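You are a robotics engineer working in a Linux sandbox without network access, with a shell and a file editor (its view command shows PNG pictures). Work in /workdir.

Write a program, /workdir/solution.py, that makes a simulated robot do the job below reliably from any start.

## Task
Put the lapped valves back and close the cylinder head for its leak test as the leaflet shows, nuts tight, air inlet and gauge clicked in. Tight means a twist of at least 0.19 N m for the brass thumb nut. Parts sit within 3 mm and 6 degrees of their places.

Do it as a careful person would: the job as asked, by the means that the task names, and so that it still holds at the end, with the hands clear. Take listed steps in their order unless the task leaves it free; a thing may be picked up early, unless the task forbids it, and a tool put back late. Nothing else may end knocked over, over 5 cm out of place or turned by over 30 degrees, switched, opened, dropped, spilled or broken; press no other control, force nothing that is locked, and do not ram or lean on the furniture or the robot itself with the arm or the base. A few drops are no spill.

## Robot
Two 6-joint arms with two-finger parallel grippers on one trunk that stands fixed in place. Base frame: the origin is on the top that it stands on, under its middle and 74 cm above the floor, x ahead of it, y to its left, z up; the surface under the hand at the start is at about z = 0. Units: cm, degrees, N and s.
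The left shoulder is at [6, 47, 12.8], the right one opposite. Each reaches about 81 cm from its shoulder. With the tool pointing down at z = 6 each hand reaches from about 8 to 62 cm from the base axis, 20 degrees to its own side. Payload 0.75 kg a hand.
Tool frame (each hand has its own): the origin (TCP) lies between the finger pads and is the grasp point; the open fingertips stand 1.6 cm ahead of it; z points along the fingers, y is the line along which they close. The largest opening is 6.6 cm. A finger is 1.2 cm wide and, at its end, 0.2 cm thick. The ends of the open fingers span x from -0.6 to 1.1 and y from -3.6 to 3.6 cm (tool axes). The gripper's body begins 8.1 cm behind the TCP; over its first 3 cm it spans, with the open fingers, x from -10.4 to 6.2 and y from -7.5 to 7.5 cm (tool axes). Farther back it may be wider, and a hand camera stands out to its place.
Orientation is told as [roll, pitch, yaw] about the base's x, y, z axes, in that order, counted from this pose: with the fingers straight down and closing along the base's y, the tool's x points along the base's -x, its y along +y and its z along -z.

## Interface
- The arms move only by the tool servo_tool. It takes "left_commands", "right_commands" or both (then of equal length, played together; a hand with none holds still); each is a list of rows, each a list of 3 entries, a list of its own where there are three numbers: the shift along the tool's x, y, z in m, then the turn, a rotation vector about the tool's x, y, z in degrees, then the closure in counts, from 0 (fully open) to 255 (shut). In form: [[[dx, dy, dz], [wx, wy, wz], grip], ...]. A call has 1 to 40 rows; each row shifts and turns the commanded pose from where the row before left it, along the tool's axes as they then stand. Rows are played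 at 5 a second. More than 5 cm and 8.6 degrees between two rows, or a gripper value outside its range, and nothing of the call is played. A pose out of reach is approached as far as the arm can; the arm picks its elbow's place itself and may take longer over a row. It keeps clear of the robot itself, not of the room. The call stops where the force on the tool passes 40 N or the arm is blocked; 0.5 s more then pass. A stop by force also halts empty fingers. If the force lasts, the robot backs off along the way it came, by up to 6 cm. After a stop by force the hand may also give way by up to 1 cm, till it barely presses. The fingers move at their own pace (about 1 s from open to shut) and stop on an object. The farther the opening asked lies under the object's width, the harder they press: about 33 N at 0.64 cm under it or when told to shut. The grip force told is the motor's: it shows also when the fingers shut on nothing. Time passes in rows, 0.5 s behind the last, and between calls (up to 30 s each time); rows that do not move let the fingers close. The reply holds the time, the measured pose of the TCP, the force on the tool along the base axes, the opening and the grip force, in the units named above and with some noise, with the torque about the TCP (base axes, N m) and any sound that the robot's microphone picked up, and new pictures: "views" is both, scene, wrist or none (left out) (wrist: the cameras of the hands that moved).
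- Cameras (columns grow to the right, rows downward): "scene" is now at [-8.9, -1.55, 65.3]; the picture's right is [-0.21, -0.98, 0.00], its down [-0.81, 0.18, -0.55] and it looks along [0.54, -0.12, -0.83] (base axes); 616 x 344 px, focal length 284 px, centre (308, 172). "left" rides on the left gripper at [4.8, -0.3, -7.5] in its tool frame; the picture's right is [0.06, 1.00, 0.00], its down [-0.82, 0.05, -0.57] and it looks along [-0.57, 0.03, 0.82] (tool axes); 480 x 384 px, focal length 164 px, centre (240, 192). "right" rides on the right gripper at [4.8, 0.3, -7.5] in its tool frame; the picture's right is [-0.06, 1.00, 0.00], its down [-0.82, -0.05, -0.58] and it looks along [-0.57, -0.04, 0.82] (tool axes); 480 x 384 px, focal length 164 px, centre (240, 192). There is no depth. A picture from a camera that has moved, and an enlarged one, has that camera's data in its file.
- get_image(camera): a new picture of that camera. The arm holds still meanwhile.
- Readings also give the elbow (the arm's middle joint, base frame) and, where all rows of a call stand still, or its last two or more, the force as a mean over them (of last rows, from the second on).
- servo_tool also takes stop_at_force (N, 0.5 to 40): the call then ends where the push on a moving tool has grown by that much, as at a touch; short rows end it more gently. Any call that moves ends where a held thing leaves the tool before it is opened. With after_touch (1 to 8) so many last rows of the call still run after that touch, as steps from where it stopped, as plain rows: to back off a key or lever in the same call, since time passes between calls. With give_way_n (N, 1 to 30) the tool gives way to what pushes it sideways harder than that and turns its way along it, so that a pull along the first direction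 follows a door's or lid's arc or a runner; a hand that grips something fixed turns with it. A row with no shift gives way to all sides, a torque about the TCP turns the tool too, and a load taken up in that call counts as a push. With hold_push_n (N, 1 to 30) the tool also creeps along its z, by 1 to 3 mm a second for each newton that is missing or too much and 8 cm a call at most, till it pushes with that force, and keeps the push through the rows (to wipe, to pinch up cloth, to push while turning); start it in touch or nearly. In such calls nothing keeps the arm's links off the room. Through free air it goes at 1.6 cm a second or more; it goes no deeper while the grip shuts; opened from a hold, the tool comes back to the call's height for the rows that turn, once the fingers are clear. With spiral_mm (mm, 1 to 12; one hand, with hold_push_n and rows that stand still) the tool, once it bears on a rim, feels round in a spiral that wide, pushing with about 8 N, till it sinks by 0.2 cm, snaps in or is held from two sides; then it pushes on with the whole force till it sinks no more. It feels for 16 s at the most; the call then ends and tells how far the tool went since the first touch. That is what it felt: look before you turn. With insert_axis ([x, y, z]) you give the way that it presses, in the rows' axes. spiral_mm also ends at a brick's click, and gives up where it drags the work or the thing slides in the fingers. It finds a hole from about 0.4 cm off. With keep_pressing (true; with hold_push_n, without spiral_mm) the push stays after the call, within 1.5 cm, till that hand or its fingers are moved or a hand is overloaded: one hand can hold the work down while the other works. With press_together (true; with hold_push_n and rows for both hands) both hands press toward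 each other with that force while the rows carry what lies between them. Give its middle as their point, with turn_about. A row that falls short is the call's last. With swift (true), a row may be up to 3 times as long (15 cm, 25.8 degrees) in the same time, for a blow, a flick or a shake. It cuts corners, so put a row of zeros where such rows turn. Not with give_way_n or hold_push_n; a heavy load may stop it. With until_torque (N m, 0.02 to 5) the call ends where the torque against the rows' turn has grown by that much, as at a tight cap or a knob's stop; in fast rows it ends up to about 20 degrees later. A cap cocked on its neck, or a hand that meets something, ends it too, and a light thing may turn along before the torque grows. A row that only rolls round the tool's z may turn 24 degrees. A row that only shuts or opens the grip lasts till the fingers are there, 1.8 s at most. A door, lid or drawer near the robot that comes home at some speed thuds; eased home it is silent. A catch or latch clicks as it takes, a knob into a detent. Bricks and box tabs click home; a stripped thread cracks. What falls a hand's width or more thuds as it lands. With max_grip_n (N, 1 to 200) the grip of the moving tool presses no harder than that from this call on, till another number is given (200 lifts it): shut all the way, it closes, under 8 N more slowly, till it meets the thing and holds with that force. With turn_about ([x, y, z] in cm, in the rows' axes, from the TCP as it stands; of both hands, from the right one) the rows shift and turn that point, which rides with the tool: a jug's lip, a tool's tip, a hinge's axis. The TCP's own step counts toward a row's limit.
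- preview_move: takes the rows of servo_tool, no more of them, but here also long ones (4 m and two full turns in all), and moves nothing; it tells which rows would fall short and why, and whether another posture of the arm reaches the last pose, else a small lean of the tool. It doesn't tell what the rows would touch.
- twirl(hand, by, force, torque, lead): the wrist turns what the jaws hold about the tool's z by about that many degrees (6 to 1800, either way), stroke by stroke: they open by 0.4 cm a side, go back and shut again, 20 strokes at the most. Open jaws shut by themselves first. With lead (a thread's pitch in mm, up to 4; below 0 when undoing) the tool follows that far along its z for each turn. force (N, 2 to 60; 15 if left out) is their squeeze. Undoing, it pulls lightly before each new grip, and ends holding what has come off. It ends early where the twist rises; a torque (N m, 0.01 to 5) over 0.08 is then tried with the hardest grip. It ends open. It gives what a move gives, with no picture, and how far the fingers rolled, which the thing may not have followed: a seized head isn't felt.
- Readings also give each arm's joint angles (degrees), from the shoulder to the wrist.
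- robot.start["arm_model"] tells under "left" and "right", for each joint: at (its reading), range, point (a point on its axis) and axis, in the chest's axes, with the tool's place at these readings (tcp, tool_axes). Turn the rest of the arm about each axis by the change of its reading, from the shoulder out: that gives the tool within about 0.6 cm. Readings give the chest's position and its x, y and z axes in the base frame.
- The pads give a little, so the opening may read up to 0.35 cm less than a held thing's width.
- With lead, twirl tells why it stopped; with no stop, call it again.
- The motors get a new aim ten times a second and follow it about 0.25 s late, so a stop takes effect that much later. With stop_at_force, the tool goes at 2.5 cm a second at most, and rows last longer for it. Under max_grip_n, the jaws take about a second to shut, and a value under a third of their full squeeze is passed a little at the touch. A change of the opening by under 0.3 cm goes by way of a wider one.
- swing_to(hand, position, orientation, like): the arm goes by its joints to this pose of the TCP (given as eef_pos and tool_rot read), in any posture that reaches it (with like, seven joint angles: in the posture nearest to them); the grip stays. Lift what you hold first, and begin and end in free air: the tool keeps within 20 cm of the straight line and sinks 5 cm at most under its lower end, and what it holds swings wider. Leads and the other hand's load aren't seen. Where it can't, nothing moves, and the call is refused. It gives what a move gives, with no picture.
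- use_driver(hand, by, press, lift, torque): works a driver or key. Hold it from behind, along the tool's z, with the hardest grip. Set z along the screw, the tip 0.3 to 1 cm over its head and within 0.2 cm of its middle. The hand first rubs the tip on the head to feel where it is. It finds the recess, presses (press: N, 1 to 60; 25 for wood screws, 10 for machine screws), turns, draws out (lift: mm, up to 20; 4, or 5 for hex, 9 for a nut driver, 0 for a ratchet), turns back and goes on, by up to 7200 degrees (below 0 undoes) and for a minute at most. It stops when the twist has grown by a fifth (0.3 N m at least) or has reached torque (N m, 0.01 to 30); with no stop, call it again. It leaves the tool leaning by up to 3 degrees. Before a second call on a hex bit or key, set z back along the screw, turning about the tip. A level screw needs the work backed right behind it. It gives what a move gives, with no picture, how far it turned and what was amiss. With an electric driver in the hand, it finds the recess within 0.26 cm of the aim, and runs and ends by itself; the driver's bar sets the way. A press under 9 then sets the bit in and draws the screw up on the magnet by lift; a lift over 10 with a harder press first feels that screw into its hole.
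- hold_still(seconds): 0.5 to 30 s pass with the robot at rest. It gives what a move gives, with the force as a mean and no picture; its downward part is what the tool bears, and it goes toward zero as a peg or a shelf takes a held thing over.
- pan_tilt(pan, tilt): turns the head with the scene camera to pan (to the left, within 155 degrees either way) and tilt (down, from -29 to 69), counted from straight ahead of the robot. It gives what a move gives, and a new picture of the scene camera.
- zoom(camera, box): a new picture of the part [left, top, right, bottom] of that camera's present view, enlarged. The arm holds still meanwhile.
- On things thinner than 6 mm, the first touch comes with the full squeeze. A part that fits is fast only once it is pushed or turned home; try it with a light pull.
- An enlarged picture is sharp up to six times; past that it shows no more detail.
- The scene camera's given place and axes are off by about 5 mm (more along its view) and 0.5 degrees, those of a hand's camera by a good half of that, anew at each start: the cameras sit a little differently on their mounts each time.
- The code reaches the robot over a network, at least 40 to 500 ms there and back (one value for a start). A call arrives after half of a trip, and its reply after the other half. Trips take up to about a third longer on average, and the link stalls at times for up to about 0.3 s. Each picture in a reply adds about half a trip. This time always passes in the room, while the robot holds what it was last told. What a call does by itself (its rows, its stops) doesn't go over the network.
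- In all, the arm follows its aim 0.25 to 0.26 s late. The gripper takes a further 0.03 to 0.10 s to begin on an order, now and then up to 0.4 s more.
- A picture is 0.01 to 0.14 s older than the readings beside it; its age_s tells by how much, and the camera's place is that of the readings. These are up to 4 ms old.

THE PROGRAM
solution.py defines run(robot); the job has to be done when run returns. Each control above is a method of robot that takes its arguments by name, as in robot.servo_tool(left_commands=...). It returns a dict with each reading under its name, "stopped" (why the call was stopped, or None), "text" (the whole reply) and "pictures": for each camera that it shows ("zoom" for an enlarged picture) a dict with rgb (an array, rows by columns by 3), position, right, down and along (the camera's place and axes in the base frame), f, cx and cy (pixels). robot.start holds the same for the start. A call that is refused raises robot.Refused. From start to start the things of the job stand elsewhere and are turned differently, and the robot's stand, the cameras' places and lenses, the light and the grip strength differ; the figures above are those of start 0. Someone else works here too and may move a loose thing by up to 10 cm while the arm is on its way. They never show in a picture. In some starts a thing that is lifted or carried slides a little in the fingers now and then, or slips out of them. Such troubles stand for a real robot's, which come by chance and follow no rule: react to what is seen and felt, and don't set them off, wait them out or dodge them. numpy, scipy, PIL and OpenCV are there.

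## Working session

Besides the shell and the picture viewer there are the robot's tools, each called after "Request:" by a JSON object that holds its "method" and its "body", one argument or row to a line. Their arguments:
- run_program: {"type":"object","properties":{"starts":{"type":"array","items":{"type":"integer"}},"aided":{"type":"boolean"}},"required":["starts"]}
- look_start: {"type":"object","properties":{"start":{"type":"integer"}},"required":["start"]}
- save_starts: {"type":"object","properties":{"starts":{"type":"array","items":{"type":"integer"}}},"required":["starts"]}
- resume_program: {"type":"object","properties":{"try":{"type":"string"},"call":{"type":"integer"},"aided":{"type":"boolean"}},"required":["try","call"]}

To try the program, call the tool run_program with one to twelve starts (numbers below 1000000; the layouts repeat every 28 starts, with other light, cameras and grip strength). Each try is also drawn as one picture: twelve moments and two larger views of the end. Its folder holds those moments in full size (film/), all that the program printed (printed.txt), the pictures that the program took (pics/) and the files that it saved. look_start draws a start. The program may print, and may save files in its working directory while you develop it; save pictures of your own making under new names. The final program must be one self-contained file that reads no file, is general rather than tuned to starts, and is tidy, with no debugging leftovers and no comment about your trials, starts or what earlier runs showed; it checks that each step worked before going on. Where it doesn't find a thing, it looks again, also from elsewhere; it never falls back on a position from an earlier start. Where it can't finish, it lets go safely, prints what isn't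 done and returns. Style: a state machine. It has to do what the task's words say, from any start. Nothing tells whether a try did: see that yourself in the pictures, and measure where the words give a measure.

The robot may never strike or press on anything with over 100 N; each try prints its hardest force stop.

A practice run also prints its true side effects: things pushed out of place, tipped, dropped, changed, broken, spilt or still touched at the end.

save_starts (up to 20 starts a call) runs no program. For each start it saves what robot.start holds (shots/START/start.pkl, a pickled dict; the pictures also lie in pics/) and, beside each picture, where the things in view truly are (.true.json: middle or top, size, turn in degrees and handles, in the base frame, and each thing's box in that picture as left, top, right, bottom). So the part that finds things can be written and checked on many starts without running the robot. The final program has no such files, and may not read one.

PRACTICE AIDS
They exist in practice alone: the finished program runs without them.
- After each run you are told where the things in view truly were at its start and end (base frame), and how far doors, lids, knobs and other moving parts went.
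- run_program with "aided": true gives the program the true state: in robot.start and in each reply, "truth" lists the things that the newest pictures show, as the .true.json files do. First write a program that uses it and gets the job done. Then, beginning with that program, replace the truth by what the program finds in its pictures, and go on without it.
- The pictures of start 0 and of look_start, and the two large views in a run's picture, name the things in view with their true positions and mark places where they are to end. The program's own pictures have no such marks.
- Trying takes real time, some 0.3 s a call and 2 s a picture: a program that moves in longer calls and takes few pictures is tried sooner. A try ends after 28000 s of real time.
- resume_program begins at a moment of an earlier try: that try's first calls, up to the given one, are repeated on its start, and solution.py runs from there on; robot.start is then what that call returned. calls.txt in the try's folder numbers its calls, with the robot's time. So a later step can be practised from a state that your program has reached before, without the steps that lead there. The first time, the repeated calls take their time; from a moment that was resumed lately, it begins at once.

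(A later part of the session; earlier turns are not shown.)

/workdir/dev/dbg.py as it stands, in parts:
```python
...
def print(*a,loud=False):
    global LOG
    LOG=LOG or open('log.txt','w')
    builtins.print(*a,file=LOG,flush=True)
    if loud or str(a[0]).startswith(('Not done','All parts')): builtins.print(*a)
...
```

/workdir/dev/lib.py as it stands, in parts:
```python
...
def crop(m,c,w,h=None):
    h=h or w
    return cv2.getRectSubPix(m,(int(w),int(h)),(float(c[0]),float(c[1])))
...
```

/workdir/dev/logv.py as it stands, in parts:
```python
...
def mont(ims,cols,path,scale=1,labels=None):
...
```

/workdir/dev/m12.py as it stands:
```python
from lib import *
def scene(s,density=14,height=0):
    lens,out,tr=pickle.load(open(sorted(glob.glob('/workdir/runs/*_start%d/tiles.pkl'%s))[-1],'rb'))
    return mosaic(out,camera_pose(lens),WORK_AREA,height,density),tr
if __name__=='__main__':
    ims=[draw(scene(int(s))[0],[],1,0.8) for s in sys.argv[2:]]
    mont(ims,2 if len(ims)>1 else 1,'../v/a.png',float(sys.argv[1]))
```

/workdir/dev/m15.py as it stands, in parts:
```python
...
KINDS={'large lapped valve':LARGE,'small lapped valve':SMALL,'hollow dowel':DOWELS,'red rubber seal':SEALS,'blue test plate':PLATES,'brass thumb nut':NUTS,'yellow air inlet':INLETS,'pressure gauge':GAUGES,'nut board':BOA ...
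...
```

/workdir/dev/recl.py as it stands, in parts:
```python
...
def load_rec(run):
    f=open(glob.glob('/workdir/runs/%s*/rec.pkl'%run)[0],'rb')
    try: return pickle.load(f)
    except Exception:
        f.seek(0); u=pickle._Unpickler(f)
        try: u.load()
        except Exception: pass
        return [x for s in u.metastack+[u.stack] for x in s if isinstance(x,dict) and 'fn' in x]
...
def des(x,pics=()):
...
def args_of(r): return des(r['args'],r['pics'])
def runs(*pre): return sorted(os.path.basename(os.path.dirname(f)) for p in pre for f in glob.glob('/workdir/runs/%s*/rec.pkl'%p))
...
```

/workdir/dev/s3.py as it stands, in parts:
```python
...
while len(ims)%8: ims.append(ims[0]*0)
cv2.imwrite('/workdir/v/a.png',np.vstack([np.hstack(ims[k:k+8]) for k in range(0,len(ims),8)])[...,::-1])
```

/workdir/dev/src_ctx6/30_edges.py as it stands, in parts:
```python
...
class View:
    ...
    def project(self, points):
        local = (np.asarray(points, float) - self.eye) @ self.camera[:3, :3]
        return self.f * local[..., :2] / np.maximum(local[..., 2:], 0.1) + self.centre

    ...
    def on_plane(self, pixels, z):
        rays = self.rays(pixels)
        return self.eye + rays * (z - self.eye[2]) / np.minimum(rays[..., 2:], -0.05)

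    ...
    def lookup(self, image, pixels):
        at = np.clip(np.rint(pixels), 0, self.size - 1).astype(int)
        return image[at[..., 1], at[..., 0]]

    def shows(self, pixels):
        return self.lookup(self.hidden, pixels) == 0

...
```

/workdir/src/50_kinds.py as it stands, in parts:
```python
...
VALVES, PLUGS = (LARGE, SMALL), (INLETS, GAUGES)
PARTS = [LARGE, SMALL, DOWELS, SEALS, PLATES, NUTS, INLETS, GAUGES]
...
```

```bash
cd /workdir && cat > dev/mm.py <<'E'
# mm.py cols size run:n run:n ...
import sys,glob,cv2,numpy as np
cols,S=int(sys.argv[1]),int(sys.argv[2]); ims=[]
for a in sys.argv[3:]:
    r,ns=a.split(':')
    for n in ns.split(','):
        f=sorted(glob.glob('/workdir/runs/*%s/d%03d_*.jpg'%(r,int(n))))[-1]; im=cv2.imread(f); k=S/max(im.shape[:2])
        im=cv2.resize(im,None,fx=k,fy=k,interpolation=cv2.INTER_AREA); o=np.zeros((S,S,3),np.uint8); o[:im.shape[0],:im.shape[1]]=im[:S,:S]
        cv2.putText(o,r[-3:]+':'+n,(3,14),0,0.5,(0,255,255)); ims.append(o)
while len(ims)%cols: ims.append(ims[0]*0)
cv2.imwrite('/workdir/v/a.png',np.vstack([np.hstack(ims[k:k+cols]) for k in range(0,len(ims),cols)]))
E
python3 dev/mm.py 4 340 033_start170:5,61,62,74 033_start187:58,64,65,26 033_start191:13,57,59,31
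```

```text
(no output)
```

View /workdir/v/a.png

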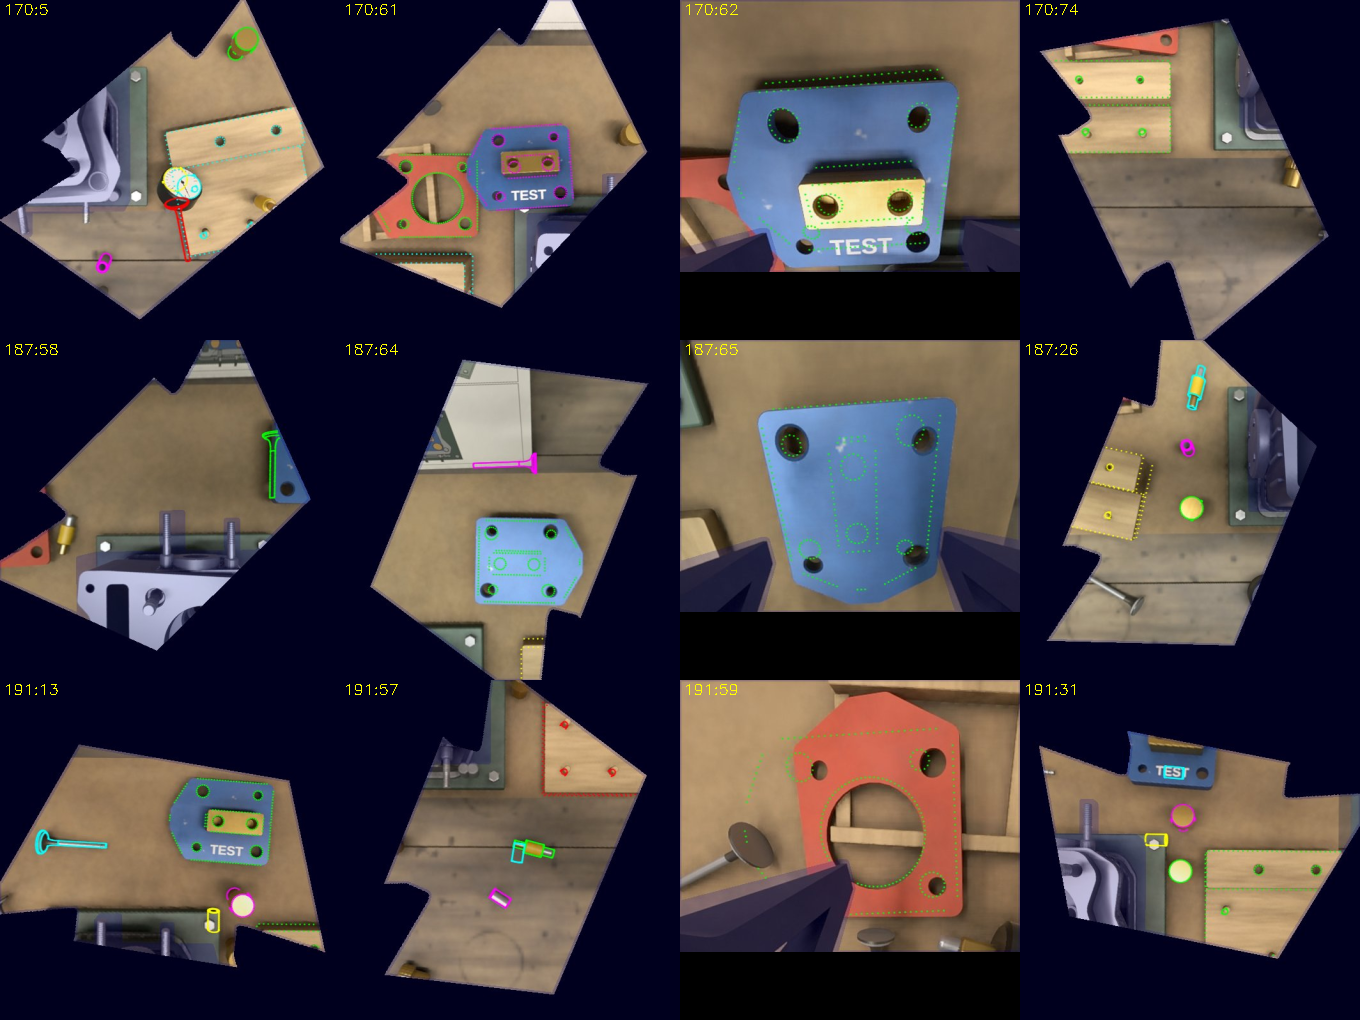

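```bash
cd /workdir && cat dev/q6.py dev/q7.py; grep -n "out of reach" -B2 runs/033_start174/log.txt | cut -c1-420 | head -30
```

```text
# detect() on all labelled cases -> /tmp/det.pkl
from q2 import *
from q3 import label,draw_small
def work(case):
    cv2.setNumThreads(1); t0=time.process_time()
    b,view,white,tr,near=get(case); off=off_of(b); b.mistakes=[]
    if not near: b.boards=[]; b.boards=detect(view,white,BOARDS,b,0.4)
    found=detect(view,white,PARTS,b,0.2); rows=[]
    for t in found:
        l,i=label(t,tr,off)
        rows.append(dict(case=case,near=near,kind=t.kind.name,tilt=t.tilt,pose=t.pose,merit=t.merit,label=l,true=i,like=likeness(view,white,t),con=contrast(view,t),vis=view.shows(view.project(apply(t.pose,t.kind.inside))).mean(),crop=draw_small(view,t)))
    miss=[]
    for i,x in enumerate(tr):
        k=KINDS.get(x['name'])
        if k in PARTS and x['centre'][2]<5 and not any(r['label']==1 and r['true']==i for r in rows):
            c=np.array(x['centre'])+off; pts=c+np.array([[0,0,0],[1,0,0],[-1,0,0],[0,1,0],[0,-1,0]])*k.radius*0.7
            if shown(view,b,pts).all(): miss.append((case,near,x,crop(view.rgb,view.project(c),100)))
    return rows,miss,(near,time.process_time()-t0,len(b.boards))
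if __name__=='__main__':
    C=[c for c,_ in pickle.load(open('/tmp/sight.pkl','rb'))]
    out=list(Pool(2).imap(work,C,3))
    pickle.dump(([r for o in out for r in o[0]],[r for o in out for r in o[1]]),open('/tmp/det.pkl','wb'))
    for n in (True,False): print(n,np.mean([o[2][1:] for o in out if o[2][0]==n],0))
from lib import *
import collections
rows,miss=pickle.load(open('/tmp/det.pkl','rb'))
grp=lambda r:(r['kind'].split()[-1],'up' if r['tilt']<20 else 'flip' if r['tilt']>160 else 'lie',r['near'])
P=[r for r in rows if r['label']==1]; N=[r for r in rows if r['label']!=1]
q=lambda a,ps:' '.join('%.2f'%x for x in np.nanpercentile(a,ps)) if len(a) else '-'
for g in sorted(set(map(grp,rows))):
    p=[r for r in P if grp(r)==g and r['vis']>0.8]; n=[r for r in N if grp(r)==g and r['merit']>0.3]
    print('%-26s n=%3d merit %s | false %3d %s'%(g,len(p),q([r['merit'] for r in p],[0,10,50]),len(n),q([r['merit'] for r in n],[50,90,100])))
print(collections.Counter((x['name'],x['tilt']>20,near) for c,near,x,_ in miss))
N.sort(key=lambda r:-r['merit']); P=[r for r in P if r['vis']>0.8]; P.sort(key=lambda r:r['merit'])
seen=set(); top=[]
for r in N:
    k=(r['case'][1],r['kind'].split()[-1],tuple(np.round(r['pose'][:2,3]/4)))
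    if k not in seen: seen.add(k); top.append(r)
L=top[:30]+P[:20]
mont([cv2.resize(r['crop'],None,fx=1.3,fy=1.3) for r in L]+[cv2.resize(m[3],None,fx=1.3,fy=1.3) for m in miss[:20]],10,'/workdir/v/a.png',1,['%s%s %.2f c%.0f %s'%(r['kind'].split()[-1][:3],'n' if r['near'] else 's',r['merit'],r['con'],str(r['case'][1])[-2:]) for r in L]+['M %s %s'%(str(m[0][1])[-3:],m[2]['name'].split()[-1]) for m in miss[:20]])
145-CHOOSE t=344 c=148 real=516
146-SEARCH t=344 c=148 real=516
147:   text: ["right hand out of reach, approached as far as the arm can: row 12 (row 12: the arm can't take that pose from this posture; short by 2.4 cm and 5.0 degrees)", "right joints allow a turn about the tool's z of: [200.0, -170.0]"] [7.34 -38.52 38.49] [104.70 -52.49 96.96 -10.71 117.30 -21.05] [-1.40 2.00 -4.50]
148:search: out of reach
--
151-CHOOSE t=358 c=152 real=525
152-SEARCH t=358 c=152 real=525
153:   text: ['right hand out of reach, approached as far as the arm can: row 1 (row 1: joint 5 at its end (1 is at the shoulder); short by 2.4 cm and 5.0 degrees)', "right joints allow a turn about the tool's z of: [180.0, -170.0]"] [7.68 -40.95 40.39] [-52.76 -49.20 90.94 31.42 148.39 -146.07] [-2.50 1.90 -3.60]
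154:search: out of reach
155-RECOVER t=360 c=153 real=528
156-   line off [-0.40 -0.26 -1.01 0.29 0.50 -0.14] lag [0.01 -0.45 -0.70 0.13 0.06 -0.00] [0.10 0.51 0.36 0.13 0.22 0.18]
157:   text: ['right hand out of reach, approached as far as the arm can: row 1 (row 1: joint 5 at its end (1 is at the shoulder); short by 1.2 cm and 1.0 degrees)', "right joints allow a turn about the tool's z of: [190.0, -160.0]"] [7.54 -41.64 41.35] [-62.23 -46.94 87.95 28.74 152.71 -157.40] [-0.50 -1.00 -10.40]
158:recover: out of reach
159-RECOVER t=363 c=156 real=530
160-   line off [-0.07 -0.37 -1.08 -0.19 0.49 0.08] lag [0.01 -0.45 -0.70 0.13 0.06 -0.00] [0.10 0.51 0.36 0.13 0.22 0.18]
161:   text: ['right hand out of reach, approached as far as the arm can: row 1 (row 1: joint 5 at its end (1 is at the shoulder); short by 1.3 cm and 1.0 degrees)', "right joints allow a turn about the tool's z of: [200.0, -150.0]"] [7.24 -41.96 42.38] [-73.10 -45.06 84.94 25.26 157.29 -170.88] [-1.10 -1.50 -11.60]
162:recover: out of reach
163-RECOVER t=366 c=159 real=533
164-   line off [-0.10 -0.30 -1.86 -0.05 0.04 -0.29] lag [0.01 -0.45 -0.70 0.13 0.06 -0.00] [0.10 0.51 0.36 0.13 0.22 0.18]
165:   text: ['right hand out of reach, approached as far as the arm can: row 1 (row 1: joint 5 at its end (1 is at the shoulder); short by 2.0 cm and 0.0 degrees)', "right joints allow a turn about the tool's z of: [200.0, -150.0]"] [7.07 -42.03 42.69] [-77.93 -44.56 84.00 22.75 158.91 -177.55] [0.50 -1.50 -11.60]
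166:recover: out of reach
--
169-   plan seal [36.46 5.48 1.35] -> seal right lean -8 z0.1 depth 0.45 cost 2.0
170-APPROACH t=369 c=162 real=535
171:   text: ['right hand out of reach, approached as far as the arm can: row 1 (row 1: joint 5 at its end (1 is at the shoulder); short by 1.6 cm and 1.0 degrees)', "right joints allow a turn about the tool's z of: [200.0, -150.0]"] [7.01 -42.14 42.75] [-79.47 -44.32 83.83 21.54 159.32 -179.69] [0.50 0.80 -0.50]
172:approach: out of reach
173-RECOVER t=370 c=163 real=536
174-   line off [-0.21 -0.24 -1.96 -0.24 0.21 0.06] lag [0.01 -0.45 -0.70 0.13 0.06 -0.00] [0.10 0.51 0.36 0.13 0.22 0.18]
175:   text: ['right hand out of reach, approached as far as the arm can: row 1 (row 1: joint 5 at its end (1 is at the shoulder); short by 2.0 cm and 0.0 degrees)', "right joints allow a turn about the tool's z of: [200.0, -150.0]"] [6.92 -42.26 42.93] [-82.79 -43.89 83.34 19.44 160.19 175.37] [1.00 0.80 -10.00]
176:recover: out of reach
```

```bash
cd /workdir && cat src/30_edges.py; sed -n 60,170p src/35_shapes.py
```

```text
# --------------------------------------------------------------------------------------------
# Pictures, and the fitting of a shape's edges to them
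# --------------------------------------------------------------------------------------------


class View:
    """A picture with its camera's pose in the frame in which things are to be measured."""

    BINS = 8

    def __init__(self, picture, camera=None, hidden=None):
        self.rgb = picture["rgb"]
        self.f = picture["f"]
        self.centre = np.array([picture["cx"], picture["cy"]]) - 0.5
        self.size = np.array(self.rgb.shape[1::-1])
        self.camera = camera_pose(picture) if camera is None else camera
        self.hidden = np.zeros(self.rgb.shape[:2], np.uint8) if hidden is None else hidden
        self.hidden[[0, 1, -2, -1]] = self.hidden[:, [0, 1, -2, -1]] = 1
        self.responses, self.tints = {}, {}

    def lab(self):
        return cv2.GaussianBlur(cv2.cvtColor(self.rgb.astype(np.float32) / 255, cv2.COLOR_RGB2Lab), (0, 0), 1.0)

    def slopes(self):
        """The colours' gradients to the right and downward."""
        return [cv2.Scharr(self.lab, -1, *way, scale=1 / 32) for way in ((1, 0), (0, 1))]

    def grain(self):
        energy = np.linalg.norm(np.hstack([slope[::3, ::3][self.hidden[::3, ::3] == 0] for slope in self.slopes]), axis=1)
        return max(float(np.percentile(np.r_[energy, 1.0], 30)), 0.1)

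    @property
    def eye(self):
        return self.camera[:3, 3]

    def project(self, points):
        local = (np.asarray(points, float) - self.eye) @ self.camera[:3, :3]
        return self.f * local[..., :2] / np.maximum(local[..., 2:], 0.1) + self.centre

    def rays(self, pixels):
        local = (np.asarray(pixels, float) - self.centre) / self.f
        return unit(np.concatenate([local, np.ones_like(local[..., :1])], -1) @ self.camera[:3, :3].T)

    def on_plane(self, pixels, z):
        rays = self.rays(pixels)
        return self.eye + rays * (z - self.eye[2]) / np.minimum(rays[..., 2:], -0.05)

    def scale_at(self, point):
        """Pixels per cm."""
        return self.f / max((point - self.eye) @ self.camera[:3, 2], 1.0)

    def cover(self, mask, points, margin):
        """Mark in a mask what lies behind the convex body with these corners."""
        hull = cv2.convexHull(np.round(self.project(points)).clip(-20000, 20000).astype(np.int32))
        cv2.fillConvexPoly(mask, hull, 1)
        cv2.polylines(mask, [hull], True, 1, 2 * int(margin) + 1)

    def hide(self, points, margin=3):
        self.cover(self.hidden, points, margin)

    def lookup(self, image, pixels):
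        at = np.clip(np.rint(pixels), 0, self.size - 1).astype(int)
        return image[at[..., 1], at[..., 0]]

    def shows(self, pixels):
        return self.lookup(self.hidden, pixels) == 0

    def response(self, slack, step=1):
        """For each direction, and each step-th pixel, how well an edge within slack pixels has that normal."""
        if (slack, step) not in self.responses:
            dx, dy = self.slopes
            xx, yy, xy = (np.einsum("ijk,ijk->ij", a, b) for a, b in ((dx, dx), (dy, dy), (dx, dy)))
            strength = (xx + yy) / (xx + yy + (4 * self.grain) ** 2) * (self.hidden == 0)
            normal = 0.5 * np.arctan2(2 * xy, xx - yy)
            disc, layers = cv2.getStructuringElement(cv2.MORPH_ELLIPSE, (2 * slack + 1, 2 * slack + 1)), []
            for k in range(self.BINS):
                layer = cv2.dilate(strength * cv2.pow(np.cos(normal - np.pi * k / self.BINS), 16), disc)
                layer -= cv2.blur(layer, (8 * slack + 17,) * 2)
                layers.append(layer[::step, ::step] * (self.hidden[::step, ::step] == 0))
            self.responses[slack, step] = np.array(layers)
        return self.responses[slack, step]

    def find_edges(self, pixels, normals, signs, reach):
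        """Offset of the likeliest edge along each normal, and its weight from 0 to 1."""
        steps = np.arange(-np.ceil(reach) - 1, np.ceil(reach) + 1.1, dtype=np.float32)
        at = (pixels[:, None] + steps[None, :, None] * normals[:, None]).astype(np.float32)
        dx, dy = (cv2.remap(d, at[..., 0], at[..., 1], cv2.INTER_LINEAR) for d in self.slopes)
        across = dx * normals[:, None, :1] + dy * normals[:, None, 1:]
        power = (across ** 2).sum(-1)
        height = np.sqrt(power)
        quality = (power / ((dx ** 2 + dy ** 2).sum(-1) + 1e-9)) ** 4 * power / (power + (4 * self.grain) ** 2)
        quality *= (across[..., 0] * signs[:, None] >= 0) * self.shows(at)
        peak = (height[:, 1:-1] >= height[:, :-2]) & (height[:, 1:-1] > height[:, 2:])
        merit = (quality * height ** 0.3 * np.exp(-(steps / reach) ** 2))[:, 1:-1] * peak
        row, best = np.arange(len(pixels)), merit.argmax(1) + 1
        before, top, after = height[row, best - 1], height[row, best], height[row, best + 1]
        fraction = np.clip(0.5 * (after - before) / np.maximum(2 * top - before - after, 1e-6), -0.5, 0.5)
        return steps[best] + fraction, quality[row, best] * (merit.max(1) > 0)


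def camera_pose(picture):
    axes = np.array([picture["right"], picture["down"], picture["along"]]).T
    return pose(picture["position"], Rotation.from_matrix(axes).as_matrix())


def outline(shape, placed, view):
    """The edges of a placed shape that the view can show: points, pixels, normals and signs."""
    points, tangents, signs = shape.edges(apply(inverse(placed), view.eye))
    world = apply(placed, points)
    pixels = view.project(world)
    along = view.project(apply(placed, points + 0.01 * tangents)) - pixels
    keep = view.shows(pixels) & (np.linalg.norm(along, axis=1) > 1e-3 * view.scale_at(placed[:3, 3]))
    normals = unit(along[keep]) @ [[0.0, 1.0], [-1.0, 0.0]]
    return points[keep], pixels[keep], normals, signs[keep]


def edge_terms(shape, placed, view, reach):
    """Offsets of the picture's edges, their weights, and how a nudge of the shape moves them."""
    points, pixels, normals, signs = outline(shape, placed, view)
    if len(points) == 0:
        return np.zeros(0), np.zeros(0), np.zeros((0, 6))
    offsets, weights = view.find_edges(pixels, normals, signs, reach)
    to_camera = inverse(view.camera) @ placed
    local = apply(to_camera, points)
    depth = np.maximum(local[:, 2:], 0.1)
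    slope = np.hstack([normals, -(normals * local[:, :2]).sum(1, keepdims=True) / depth]) * view.f / depth
    slope = slope @ to_camera[:3, :3]
    return offsets, weights, np.hstack([slope, np.radians(np.cross(points, slope))])


def leeway(shift, twist, frame=None):
    """Stiffness that holds a pose within these spreads along and about the axes of a frame on it."""
    frame = pose() if frame is None else frame
    into = frame[:3, :3].T
    lever = into @ np.radians(np.cross(np.eye(3), frame[:3, 3])).T
    scaled = np.block([[into, lever], [np.zeros((3, 3)), into]])
    scaled /= np.r_[np.broadcast_to(shift, 3), np.broadcast_to(twist, 3)][:, None]
    return scaled.T @ scaled


def fit(shape, guess, views, stiffness, reaches=(8, 6, 4, 3, 2.5, 2, 2), expected=None):
    """Move the shape till its edges lie on those of the pictures.

    The stiffness ties it to the expected pose (by default the guess). Returns the pose and the
    share of edges that were found on it.
    """
    expected = guess if expected is None else expected
    placed, share = guess, 0.0
    for reach in reaches:
        terms = [edge_terms(shape, placed, view, reach) for view in views]
        offsets, weights, slopes = (np.concatenate(part) for part in zip(*terms))
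        if len(offsets) < 12:
            return placed, 0.0
        pull, step = stiffness @ difference(placed, expected), np.zeros(6)
        independent = min(1.0, 25 * len(views) / len(offsets))
        for width in (0.6 * reach, 0.4 * reach, 0.3 * reach):
            misfit = offsets - slopes @ step
            trust = independent * weights / (1 + (misfit / width) ** 2) ** 2 / (0.3 + 0.5 * width ** 2)
            step = np.linalg.solve(slopes.T @ (trust[:, None] * slopes) + stiffness, slopes.T @ (trust * offsets) + pull)
        placed = nudged(placed, step)
        share = float(np.mean(weights * np.exp(-((offsets - slopes @ step) / 1.5) ** 2)))
    return placed, share


def padded(maps, margin):
    """A map, or a pile of them, with a margin of nothing all round."""
    return np.pad(maps, [(0, 0)] * (maps.ndim - 2) + [(margin, margin)] * 2)


def sweep(shape, placed, view, radius, slack, count=1):
    """Slide the shape's outline over the picture; the best matches as (score, pose)."""
    _, pixels, normals, _ = outline(shape, placed, view)
    if len(pixels) < 12:
        return []
    pixels, normals = pixels[::len(pixels) // 160 + 1], normals[::len(normals) // 160 + 1]
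    bins = np.rint(np.arctan2(normals[:, 1], normals[:, 0]) * View.BINS / np.pi).astype(int) % View.BINS
    radius, stride = int(radius), max(int(slack), 1)
    left, top = np.maximum(pixels.min(0).astype(int) - radius, 0)
    right, bottom = pixels.max(0).astype(int) + radius + 2
    response, span = padded(view.response(slack)[:, top:bottom, left:right], radius), 2 * radius + 1
    scores = sum(response[k, y:y + span:stride, x:x + span:stride]
                 for (x, y), k in zip(np.rint(pixels - [left, top]).astype(int), bins)) / len(pixels)
    middle, found = pixels.mean(0), []
    for _ in range(count):
        y, x = np.unravel_index(scores.argmax(), scores.shape)
        swing = turn_between(view.rays(middle), view.rays(middle + np.array([x, y]) * stride - radius))
        found.append((float(scores[y, x]), pose(view.eye, swing) @ shifted(placed, -view.eye)))
        scores[max(y - 2, 0):y + 3, max(x - 2, 0):x + 3] = -1
    return found
        rise = np.where(np.abs(way[:, 2:]) < 1e-6, 1e-6, way[:, 2:])
        t = np.c_[(levels - points[:, 2:]) / rise, nearest]
        at = points[:, None] + t[..., None] * way[:, None]
        radius = np.minimum(self.radius(at[..., 2] - 0.9 * skin), self.radius(at[..., 2] + 0.9 * skin))
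        return ((np.hypot(at[..., 0], at[..., 1]) < radius - skin) & (t > 0) & (t < 1)).any(1)

    def distance(self, points):
        """Distance of points from the body, below 0 inside."""
        r, z = np.hypot(points[:, 0], points[:, 1])[:, None], points[:, 2:]
        wide = np.maximum(self.radii[:-1], self.radii[1:])[np.diff(self.heights) > 0.02]
        low, high = (h[np.diff(self.heights) > 0.02] for h in (self.heights[:-1], self.heights[1:]))
        return corner_distance(r - wide, np.maximum(low - z, z - high)).min(1)

    def hulls(self):
        """Corners of convex bodies that together make up this one."""
        angles = np.arange(12) * np.pi / 6
        hoops = [np.c_[r * np.cos(angles), r * np.sin(angles), np.full(12, z)] for r, z in zip(self.radii, self.heights)]
        return [np.vstack(pair) for pair in zip(hoops, hoops[1:])]


def corner_distance(a, b):
    """Distance from the region where both distances are below 0."""
    return np.hypot(np.maximum(a, 0), np.maximum(b, 0)) + np.minimum(np.maximum(a, b), 0)


class Slab:
    """A convex outline (counterclockwise) between two heights, with round holes (x, y, radius)."""

    def __init__(self, corners, low, high, holes=(), trim=0.0, pitch=0.3, hole_sign=0):
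        self.corners, self.low, self.high, self.holes = np.array(corners, float), low, high, holes
        ends = np.roll(self.corners, -1, 0)
        self.outward = unit(ends - self.corners) @ [[0.0, -1.0], [1.0, 0.0]]
        self.limits = (self.outward * self.corners).sum(1)
        self.top, self.bottom = (
            joined([stroke([*a, z], [*b, z], pitch=pitch, trim=trim) for a, b in zip(self.corners, ends)])
            for z in (high, low))
        self.top = joined([self.top] + [ring([x, y, high], r, hole_sign, 0.7 * pitch) for x, y, r in holes])

    def edges(self, eye):
        points, tangents, _ = self.bottom
        way = unit(eye - points)
        walls = (np.cross(tangents, EZ) * way).sum(1) * (self.high - self.low)
        return joined([self.top, chosen(self.bottom, walls > 0.12)])

    def across(self, points):
        distance = (points[..., :2] @ self.outward.T - self.limits).max(-1)
        for x, y, r in self.holes:
            distance = np.maximum(distance, r - np.hypot(points[..., 0] - x, points[..., 1] - y))
        return distance

    def blocks(self, points, eye, skin=0.025):
        way = eye - points
        rise = np.where(np.abs(way[:, 2:]) < 1e-6, 1e-6, way[:, 2:])
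        t = (np.linspace(self.low + skin, self.high, 2 + int(self.high - self.low)) - points[:, 2:]) / rise
        return ((self.across(points[:, None] + t[..., None] * way[:, None]) < -skin) & (t > 1e-4) & (t < 1)).any(1)

    def distance(self, points):
        return corner_distance(self.across(points), np.maximum(self.low - points[:, 2], points[:, 2] - self.high))

    def hulls(self):
        return [np.vstack([np.c_[self.corners, np.full(len(self.corners), z)] for z in (self.low, self.high)])]


def box(x0, x1, y0, y1, low, high, **options):
    return Slab([[x0, y0], [x1, y0], [x1, y1], [x0, y1]], low, high, **options)


class Lines:
    """Edges that hide nothing."""

    def __init__(self, pieces):
        self.piece = joined(pieces)

    def edges(self, eye):
        return self.piece

    def blocks(self, points, eye):
        return np.zeros(len(points), bool)

    def distance(self, points):
        return np.full(len(points), np.inf)

    def hulls(self):
        return []


class Group:
    """Shapes, each with its pose, that hide one another. The screens hide but show no edges."""

    def __init__(self, members, screens=()):
        self.members = [m if isinstance(m, tuple) else (m, pose()) for m in members]
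        self.bodies = self.members + [m if isinstance(m, tuple) else (m, pose()) for m in screens]
        self.into = [inverse(placed) for _, placed in self.bodies]

    def edges(self, eye):
        pieces = []
        for (shape, placed), into in zip(self.members, self.into):
            points, tangents, signs = shape.edges(apply(into, eye))
            pieces.append((apply(placed, points), tangents @ placed[:3, :3].T, signs))
        piece = joined(pieces)
        return chosen(piece, ~self.blocks(piece[0], eye))

    def blocks(self, points, eye):
        return np.any([shape.blocks(apply(into, points), apply(into, eye))
                       for (shape, _), into in zip(self.bodies, self.into)], 0)

    def distance(self, points):
        return np.min([shape.distance(apply(into, points)) for (shape, _), into in zip(self.bodies, self.into)], 0)

    def hulls(self):
        return [apply(placed, hull) for shape, placed in self.bodies for hull in shape.hulls()]
```

```bash
cd /workdir/dev && nproc && free -g | head -2 && cat > s5.py <<'E'
# misses of the logged detector against truth
from recl import *
from m15 import KINDS
import sys
cases=[]
for run in runs(*sys.argv[1:]):
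    R=load_rec(run); allv={}
    for i,r in enumerate(R[:-1]):
        if r['fn']!='take_in' or not r['args'][3]: continue
        nxt=next((x for x in R[i+1:] if x['fn'] in('choose','take_in')),None)
        if nxt is None: continue
        b2=des(nxt['args'][0]); b,view,white,near=args_of(r)
        off=np.r_[b.head[:2,3]-[28.3,round((b.head[1,3]+15.2)/5)*5-15.2],0]
        for x in r['truth']:
            k=KINDS.get(x['name'])
            if k not in PARTS: continue
            c=np.array(x['centre'])+off; pts=c+np.array([[0,0,0],[1,0,0],[-1,0,0],[0,1,0],[0,-1,0]])*k.radius*0.6
            if not view.shows(view.project(pts)).all(): continue
            m=[t.merit for t in b2.loose if (t.kind is k or t.kind in VALVES and k in VALVES) and np.linalg.norm((t.middle-c)[:2])<1.5]
            m=max(m,default=0)
            key=(x['name'],tuple(np.round(x['centre'])))
            allv.setdefault(key,[]).append((m,i,x,crop(view.rgb,view.project(c),130),off))
    for key,v in allv.items():
        if np.median([e[0] for e in v])<0.4:
            e=v[0]; cases.append((run,e[1],e[2],e[4],[q[1] for q in v],e[3],'%s %d %s t%d z%.1f'%(run[-3:],e[1],key[0].split()[-1][:3],e[2]['tilt'],e[2]['centre'][2]))); print(run,key[0],e[2]['centre'],e[2]['tilt'],[(q[1],round(float(q[0]),2)) for q in v])
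pickle.dump(cases,open('/tmp/misses.pkl','wb'))
mont([cv2.resize(c[5],None,fx=1.4,fy=1.4) for c in cases],7,'/workdir/v/a.png',1,[c[6] for c in cases])
E
python3 s5.py 033
```

```text
2
               total        used        free      shared  buff/cache   available
Mem:               3           0           3           0           0           3
033_start168 large lapped valve [-3.3, -11.5, 0.8] 81 [(109, 0.0)]
033_start168 small lapped valve [11.0, -5.8, 0.7] 83 [(125, 0.38)]
033_start170 yellow air inlet [27.7, -28.4, 1.9] 134 [(35, 0.0), (85, 0.43), (126, 0.26), (176, 0.35)]
033_start170 blue test plate [38.9, -9.8, 2.3] 12 [(91, 0.42), (117, 0.0), (139, 0.31), (153, 0.0)]
033_start170 small lapped valve [55.8, 8.0, 0.7] 83 [(144, 0.0)]
033_start179 pressure gauge [39.4, 0.3, 3.1] 152 [(12, 0.0), (69, 0.31), (71, 0.0)]
033_start179 pressure gauge [39.5, 0.4, 3.0] 162 [(88, 0.0)]
033_start179 pressure gauge [39.3, 0.4, 2.5] 180 [(95, 0.0), (118, 0.0), (174, 0.0)]
033_start184 small lapped valve [29.3, 6.5, 0.6] 83 [(70, 0.37), (98, 0.42)]
033_start187 pressure gauge [13.4, -8.4, 2.5] 180 [(17, 0.35), (61, 0.32), (63, 0.0), (72, 0.51), (97, 0.43), (113, 0.33), (124, 0.37), (164, 0.0)]
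033_start191 brass thumb nut [0.3, -13.5, 1.2] 90 [(78, 0.0)]
```

View /workdir/v/a.png

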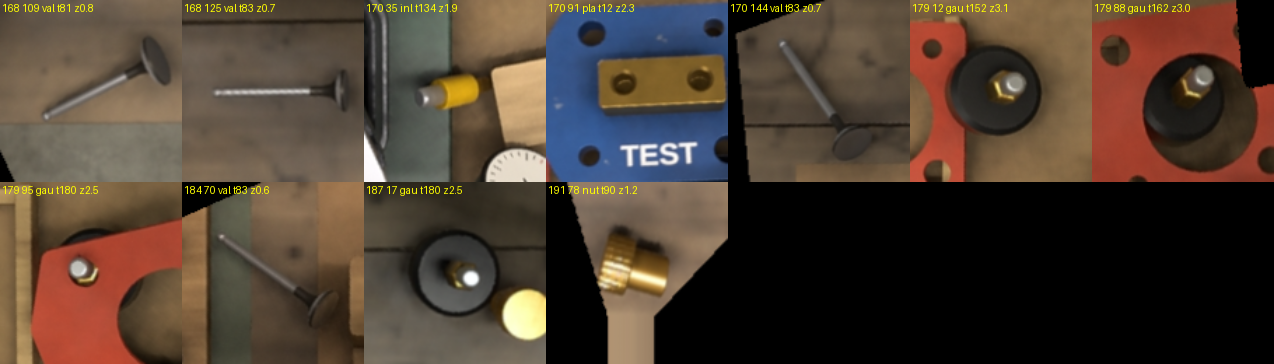

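```bash
cd /workdir/dev && cat > s6.py <<'E'
# coverage of searches: s6.py run:firstpic:count ...
from recl import *
import sys
ims=[]
for a in sys.argv[1:]:
    run,n0,cnt=a.split(':'); R=load_rec(run); n0=int(n0)
    rs=[r for r in R if r['fn']=='take_in' and r['n']>=n0][:int(cnt)]
    S=5; X=np.arange(62,-10,-1/S); Y=np.arange(40,-70,-1/S); P=np.stack([*np.meshgrid(X,Y,indexing='ij'),np.zeros((len(X),len(Y)))],-1)
    im=np.zeros((len(X),len(Y),3),np.uint8); px=lambda p:(int((40-p[1])*S),int((62-p[0])*S))
    for r in rs[::-1]:
        b,view,white,near=args_of(r); q=view.project(P); m=view.shows(q); im[m]=view.lookup(view.rgb,q)[m]
        cs,_=cv2.findContours(m.astype(np.uint8),0,1); cv2.drawContours(im,cs,-1,(0,255,255),1)
    for k,r in enumerate(rs):
        b,view,white,near=args_of(r); cv2.putText(im,str(k),px(view.on_plane(view.size/2,0)),0,0.6,(255,0,0),2)
    cv2.circle(im,px(b.losses[-1]),6,(255,0,255),2); cv2.putText(im,a,(3,15),0,.5,(255,255,0)); ims.append(im)
while len(ims)%2: ims.append(ims[0]*0)
cv2.imwrite('/workdir/v/a.png',np.vstack([np.hstack(ims[k:k+2]) for k in range(0,len(ims),2)])[...,::-1])
E
python3 s6.py 033_start168:21:9 033_start174:22:9 033_start179:25:6 033_start187:26:9 033_start191:31:9 033_start179:68:7
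```

```text
(no output)
```

View /workdir/v/a.png

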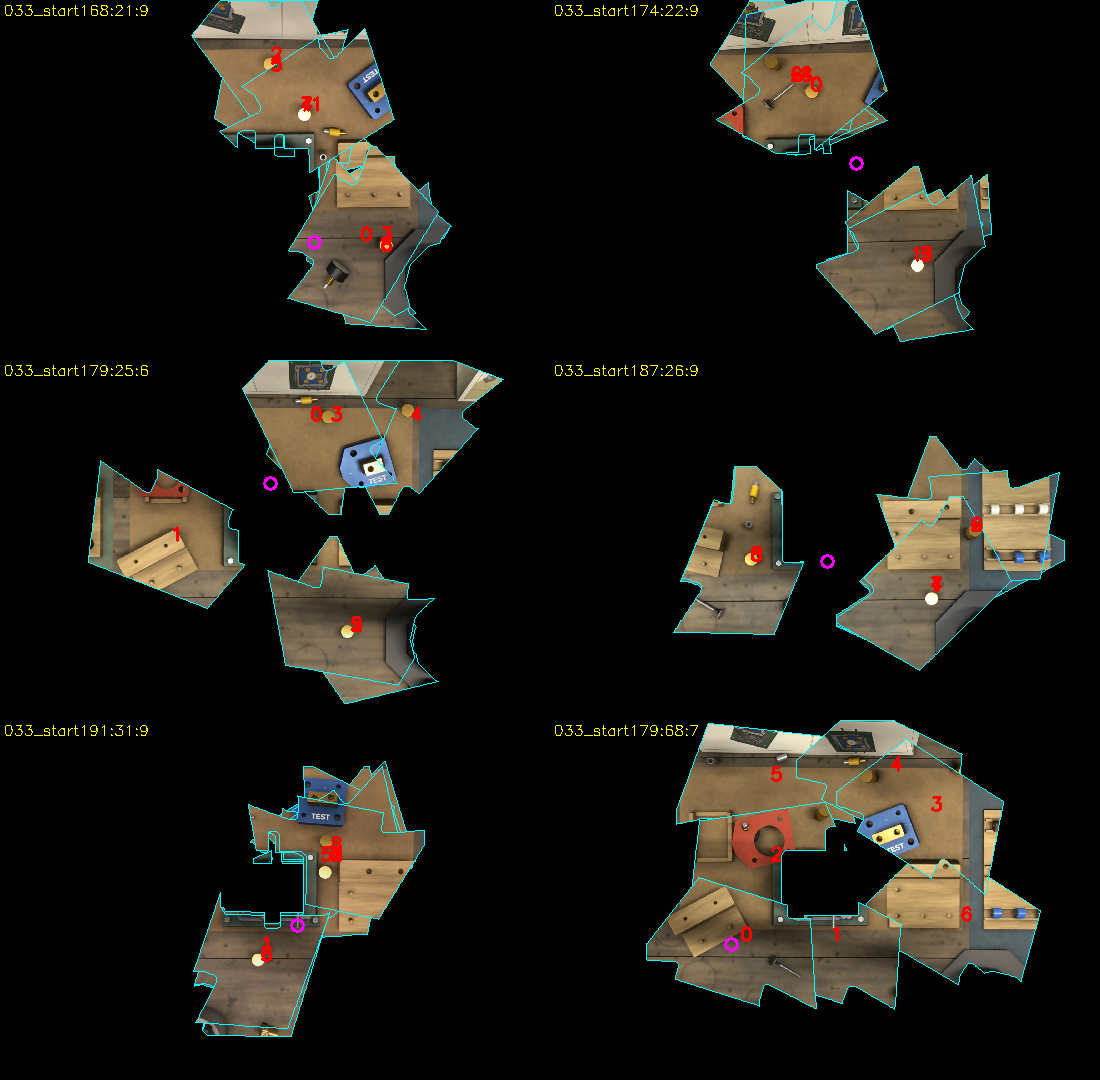

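```bash
cd /workdir && sed -n '/^DROP gauge/,/^RESULT/p' runs/033_start191/log.txt | grep -v "^CHOOSE\|^SEARCH" | cut -c1-260 | head -24; grep -h "the force\|blocked" runs/033_start1{77,87}/log.txt | cut -c1-300; grep -n -B9 "^[a-z_]*: .*force" runs/033_start1{77,87}/log.txt | cut -d- -f2- | cut -c1-150 | grep -v "line off"
```

```text
DROP gauge [40.77 -16.48 18.34]
   text: ["right joints allow a turn about the tool's z of: [320.0, -20.0]"] [40.77 -16.48 18.34] [44.06 36.75 46.11 -5.25 114.18 -150.27] [16.90 17.40 5.40]
carry: let fall
RECOVER t=146 c=71 real=205
   seen plate [45.22 -23.39 1.40] t0 0.87 | thumb nut [36.89 -25.22 1.60] t0 0.70 | large valve [42.74 -7.55 0.66] t83 0.53 | dowel [34.88 -22.56 1.77] t88 0.31 leaf 54.0 d13
   seen small valve [33.69 -0.85 0.75] t81 0.50 leaf 54.0 d14
   seen thumb nut [31.55 -25.00 1.60] t0 0.71 leaf 54.0 d15
RESULT gauge:LOST/11
   text: ["left joints allow a turn about the tool's z of: [50.0, -290.0]", 'stops so far: 1, the hardest at 40 N', 'stopped in row 3 (left hand): the force on the tool passed its limit at 40 N (the readings are from after the stop); the commanded pose is now the measured one'] [17.71 8.75 1.99] [-6
approach: stopped in row 3 (left hand): the force on the tool passed its limit at 40 N (the readings are from after the stop); the commanded pose is now the measured one
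   text: ["right joints allow a turn about the tool's z of: [170.0, -180.0]", 'stops so far: 1, the hardest at 50 N', 'stopped in row 3 (right hand): the force on the tool passed its limit at 50 N (the readings are from after the stop); the commanded pose is now the measured one'] [12.11 -6.78 5.25]
approach: stopped in row 3 (right hand): the force on the tool passed its limit at 50 N (the readings are from after the stop); the commanded pose is now the measured one
425-CHOOSE t=1019 c=393 real=1578
426-   plan dowel [17.76 7.61 1.05] -> dowel 1 left lean 45 z1.6 depth 0.30 cost 7.7
427-APPROACH t=1019 c=393 real=1583
428-   look dowel d [-0.06 0.17 -0.03] z 1.03 tilt 86 merit 0.47 d106
431-   look2 True [0.04 -0.87 -0.43] 0.43  true[0.36 0.59 0.00] d107
433-   text: ["left joints allow a turn about the tool's z of: [50.0, -290.0]", 'stops so far: 1, the hardest at 40 N', 'stopped in row 3 (left hand):
runs/033_start177/log.txt:434:approach: stopped in row 3 (left hand): the force on the tool passed its limit at 40 N (the readings are from after the 
-
439-   plan dowel [11.23 -7.68 1.00] -> dowel 1 right lean 15 z1.6 depth 0.45 cost 0.9
440-APPROACH t=1014 c=424 real=1437
441-   look dowel d [0.59 -0.34 0.02] z 1.02 tilt 0 merit 0.39 d108
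445-   look2 True [-0.09 0.15 0.02] 0.36  true[0.36 -0.32 1.97] d109
447-   text: ["right joints allow a turn about the tool's z of: [170.0, -180.0]", 'stops so far: 1, the hardest at 50 N', 'stopped in row 3 (right han
runs/033_start187/log.txt:448:approach: stopped in row 3 (right hand): the force on the tool passed its limit at 50 N (the readings are from after the
```

```bash
cd /workdir && grep -n "plan \|look\|RESULT\|^[a-z_]*: \|DROP" runs/033_start191/log.txt | head -24 | cut -c1-150; python3 dev/mm.py 4 340 033_start177:105,106,107 033_start187:107,108,109 033_start179:102,103
```

```text
20:   plan gauge [36.31 -12.14 2.50] -> gauge right lean 0 z4.0 depth 0.80 cost 2.7
22:   look gauge d [0.03 -0.00 0.02] z 2.52 tilt 0 merit 0.66 d6
23:   look2 True [-0.00 0.01 0.02] 0.47  true[0.17 0.24 -0.03] d7
30:carry: stopped in row 6 (right hand): the held thing left the tool; the commanded pose is now the measured one
37:   plan gauge [40.47 -17.68 2.08] -> gauge right lean 75 z4.0 depth 0.80 cost 4.9
39:   look gauge d [0.08 0.02 0.08] z 2.16 tilt 90 merit 0.72 d10
41:   look2 True [-0.00 -0.01 0.00] 0.55  true[0.15 0.27 -0.07] d11
49:DROP gauge [40.77 -16.48 18.34]
51:carry: let fall
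63:RESULT gauge:LOST/11
65:   plan air inlet [10.91 -32.89 2.15] -> air inlet right lean 8 z2.4 depth 0.70 cost 0.0
67:   look air inlet d [0.19 -0.10 -0.07] z 2.08 tilt 1 merit 0.74 d16
68:   look2 True [-0.02 -0.01 0.03] 0.71  true[0.22 0.10 0.08] d17
74:DROP air inlet [16.74 -24.82 15.62]
76:carry: let fall
106:RESULT inlet:LOST/11
108:   plan thumb nut [11.25 -26.09 1.60] -> thumb nut 1 right lean 0 z2.6 depth 0.55 cost 0.1
110:   look thumb nut d [0.04 -0.04 -0.09] z 1.51 tilt 0 merit 0.74 d28
111:   look2 True [0.00 0.00 0.01] 0.45  true[0.21 0.13 0.09] d29
117:DROP thumb nut [20.93 -19.48 17.70]
119:carry: let fall
149:RESULT nut:LOST/11
151:   plan dowel [17.93 -0.20 1.00] -> dowel 1 right lean 15 z1.6 depth 0.45 cost 0.9
153:   look dowel d [0.06 -0.05 -0.12] z 0.88 tilt 0 merit 0.96 d40
```

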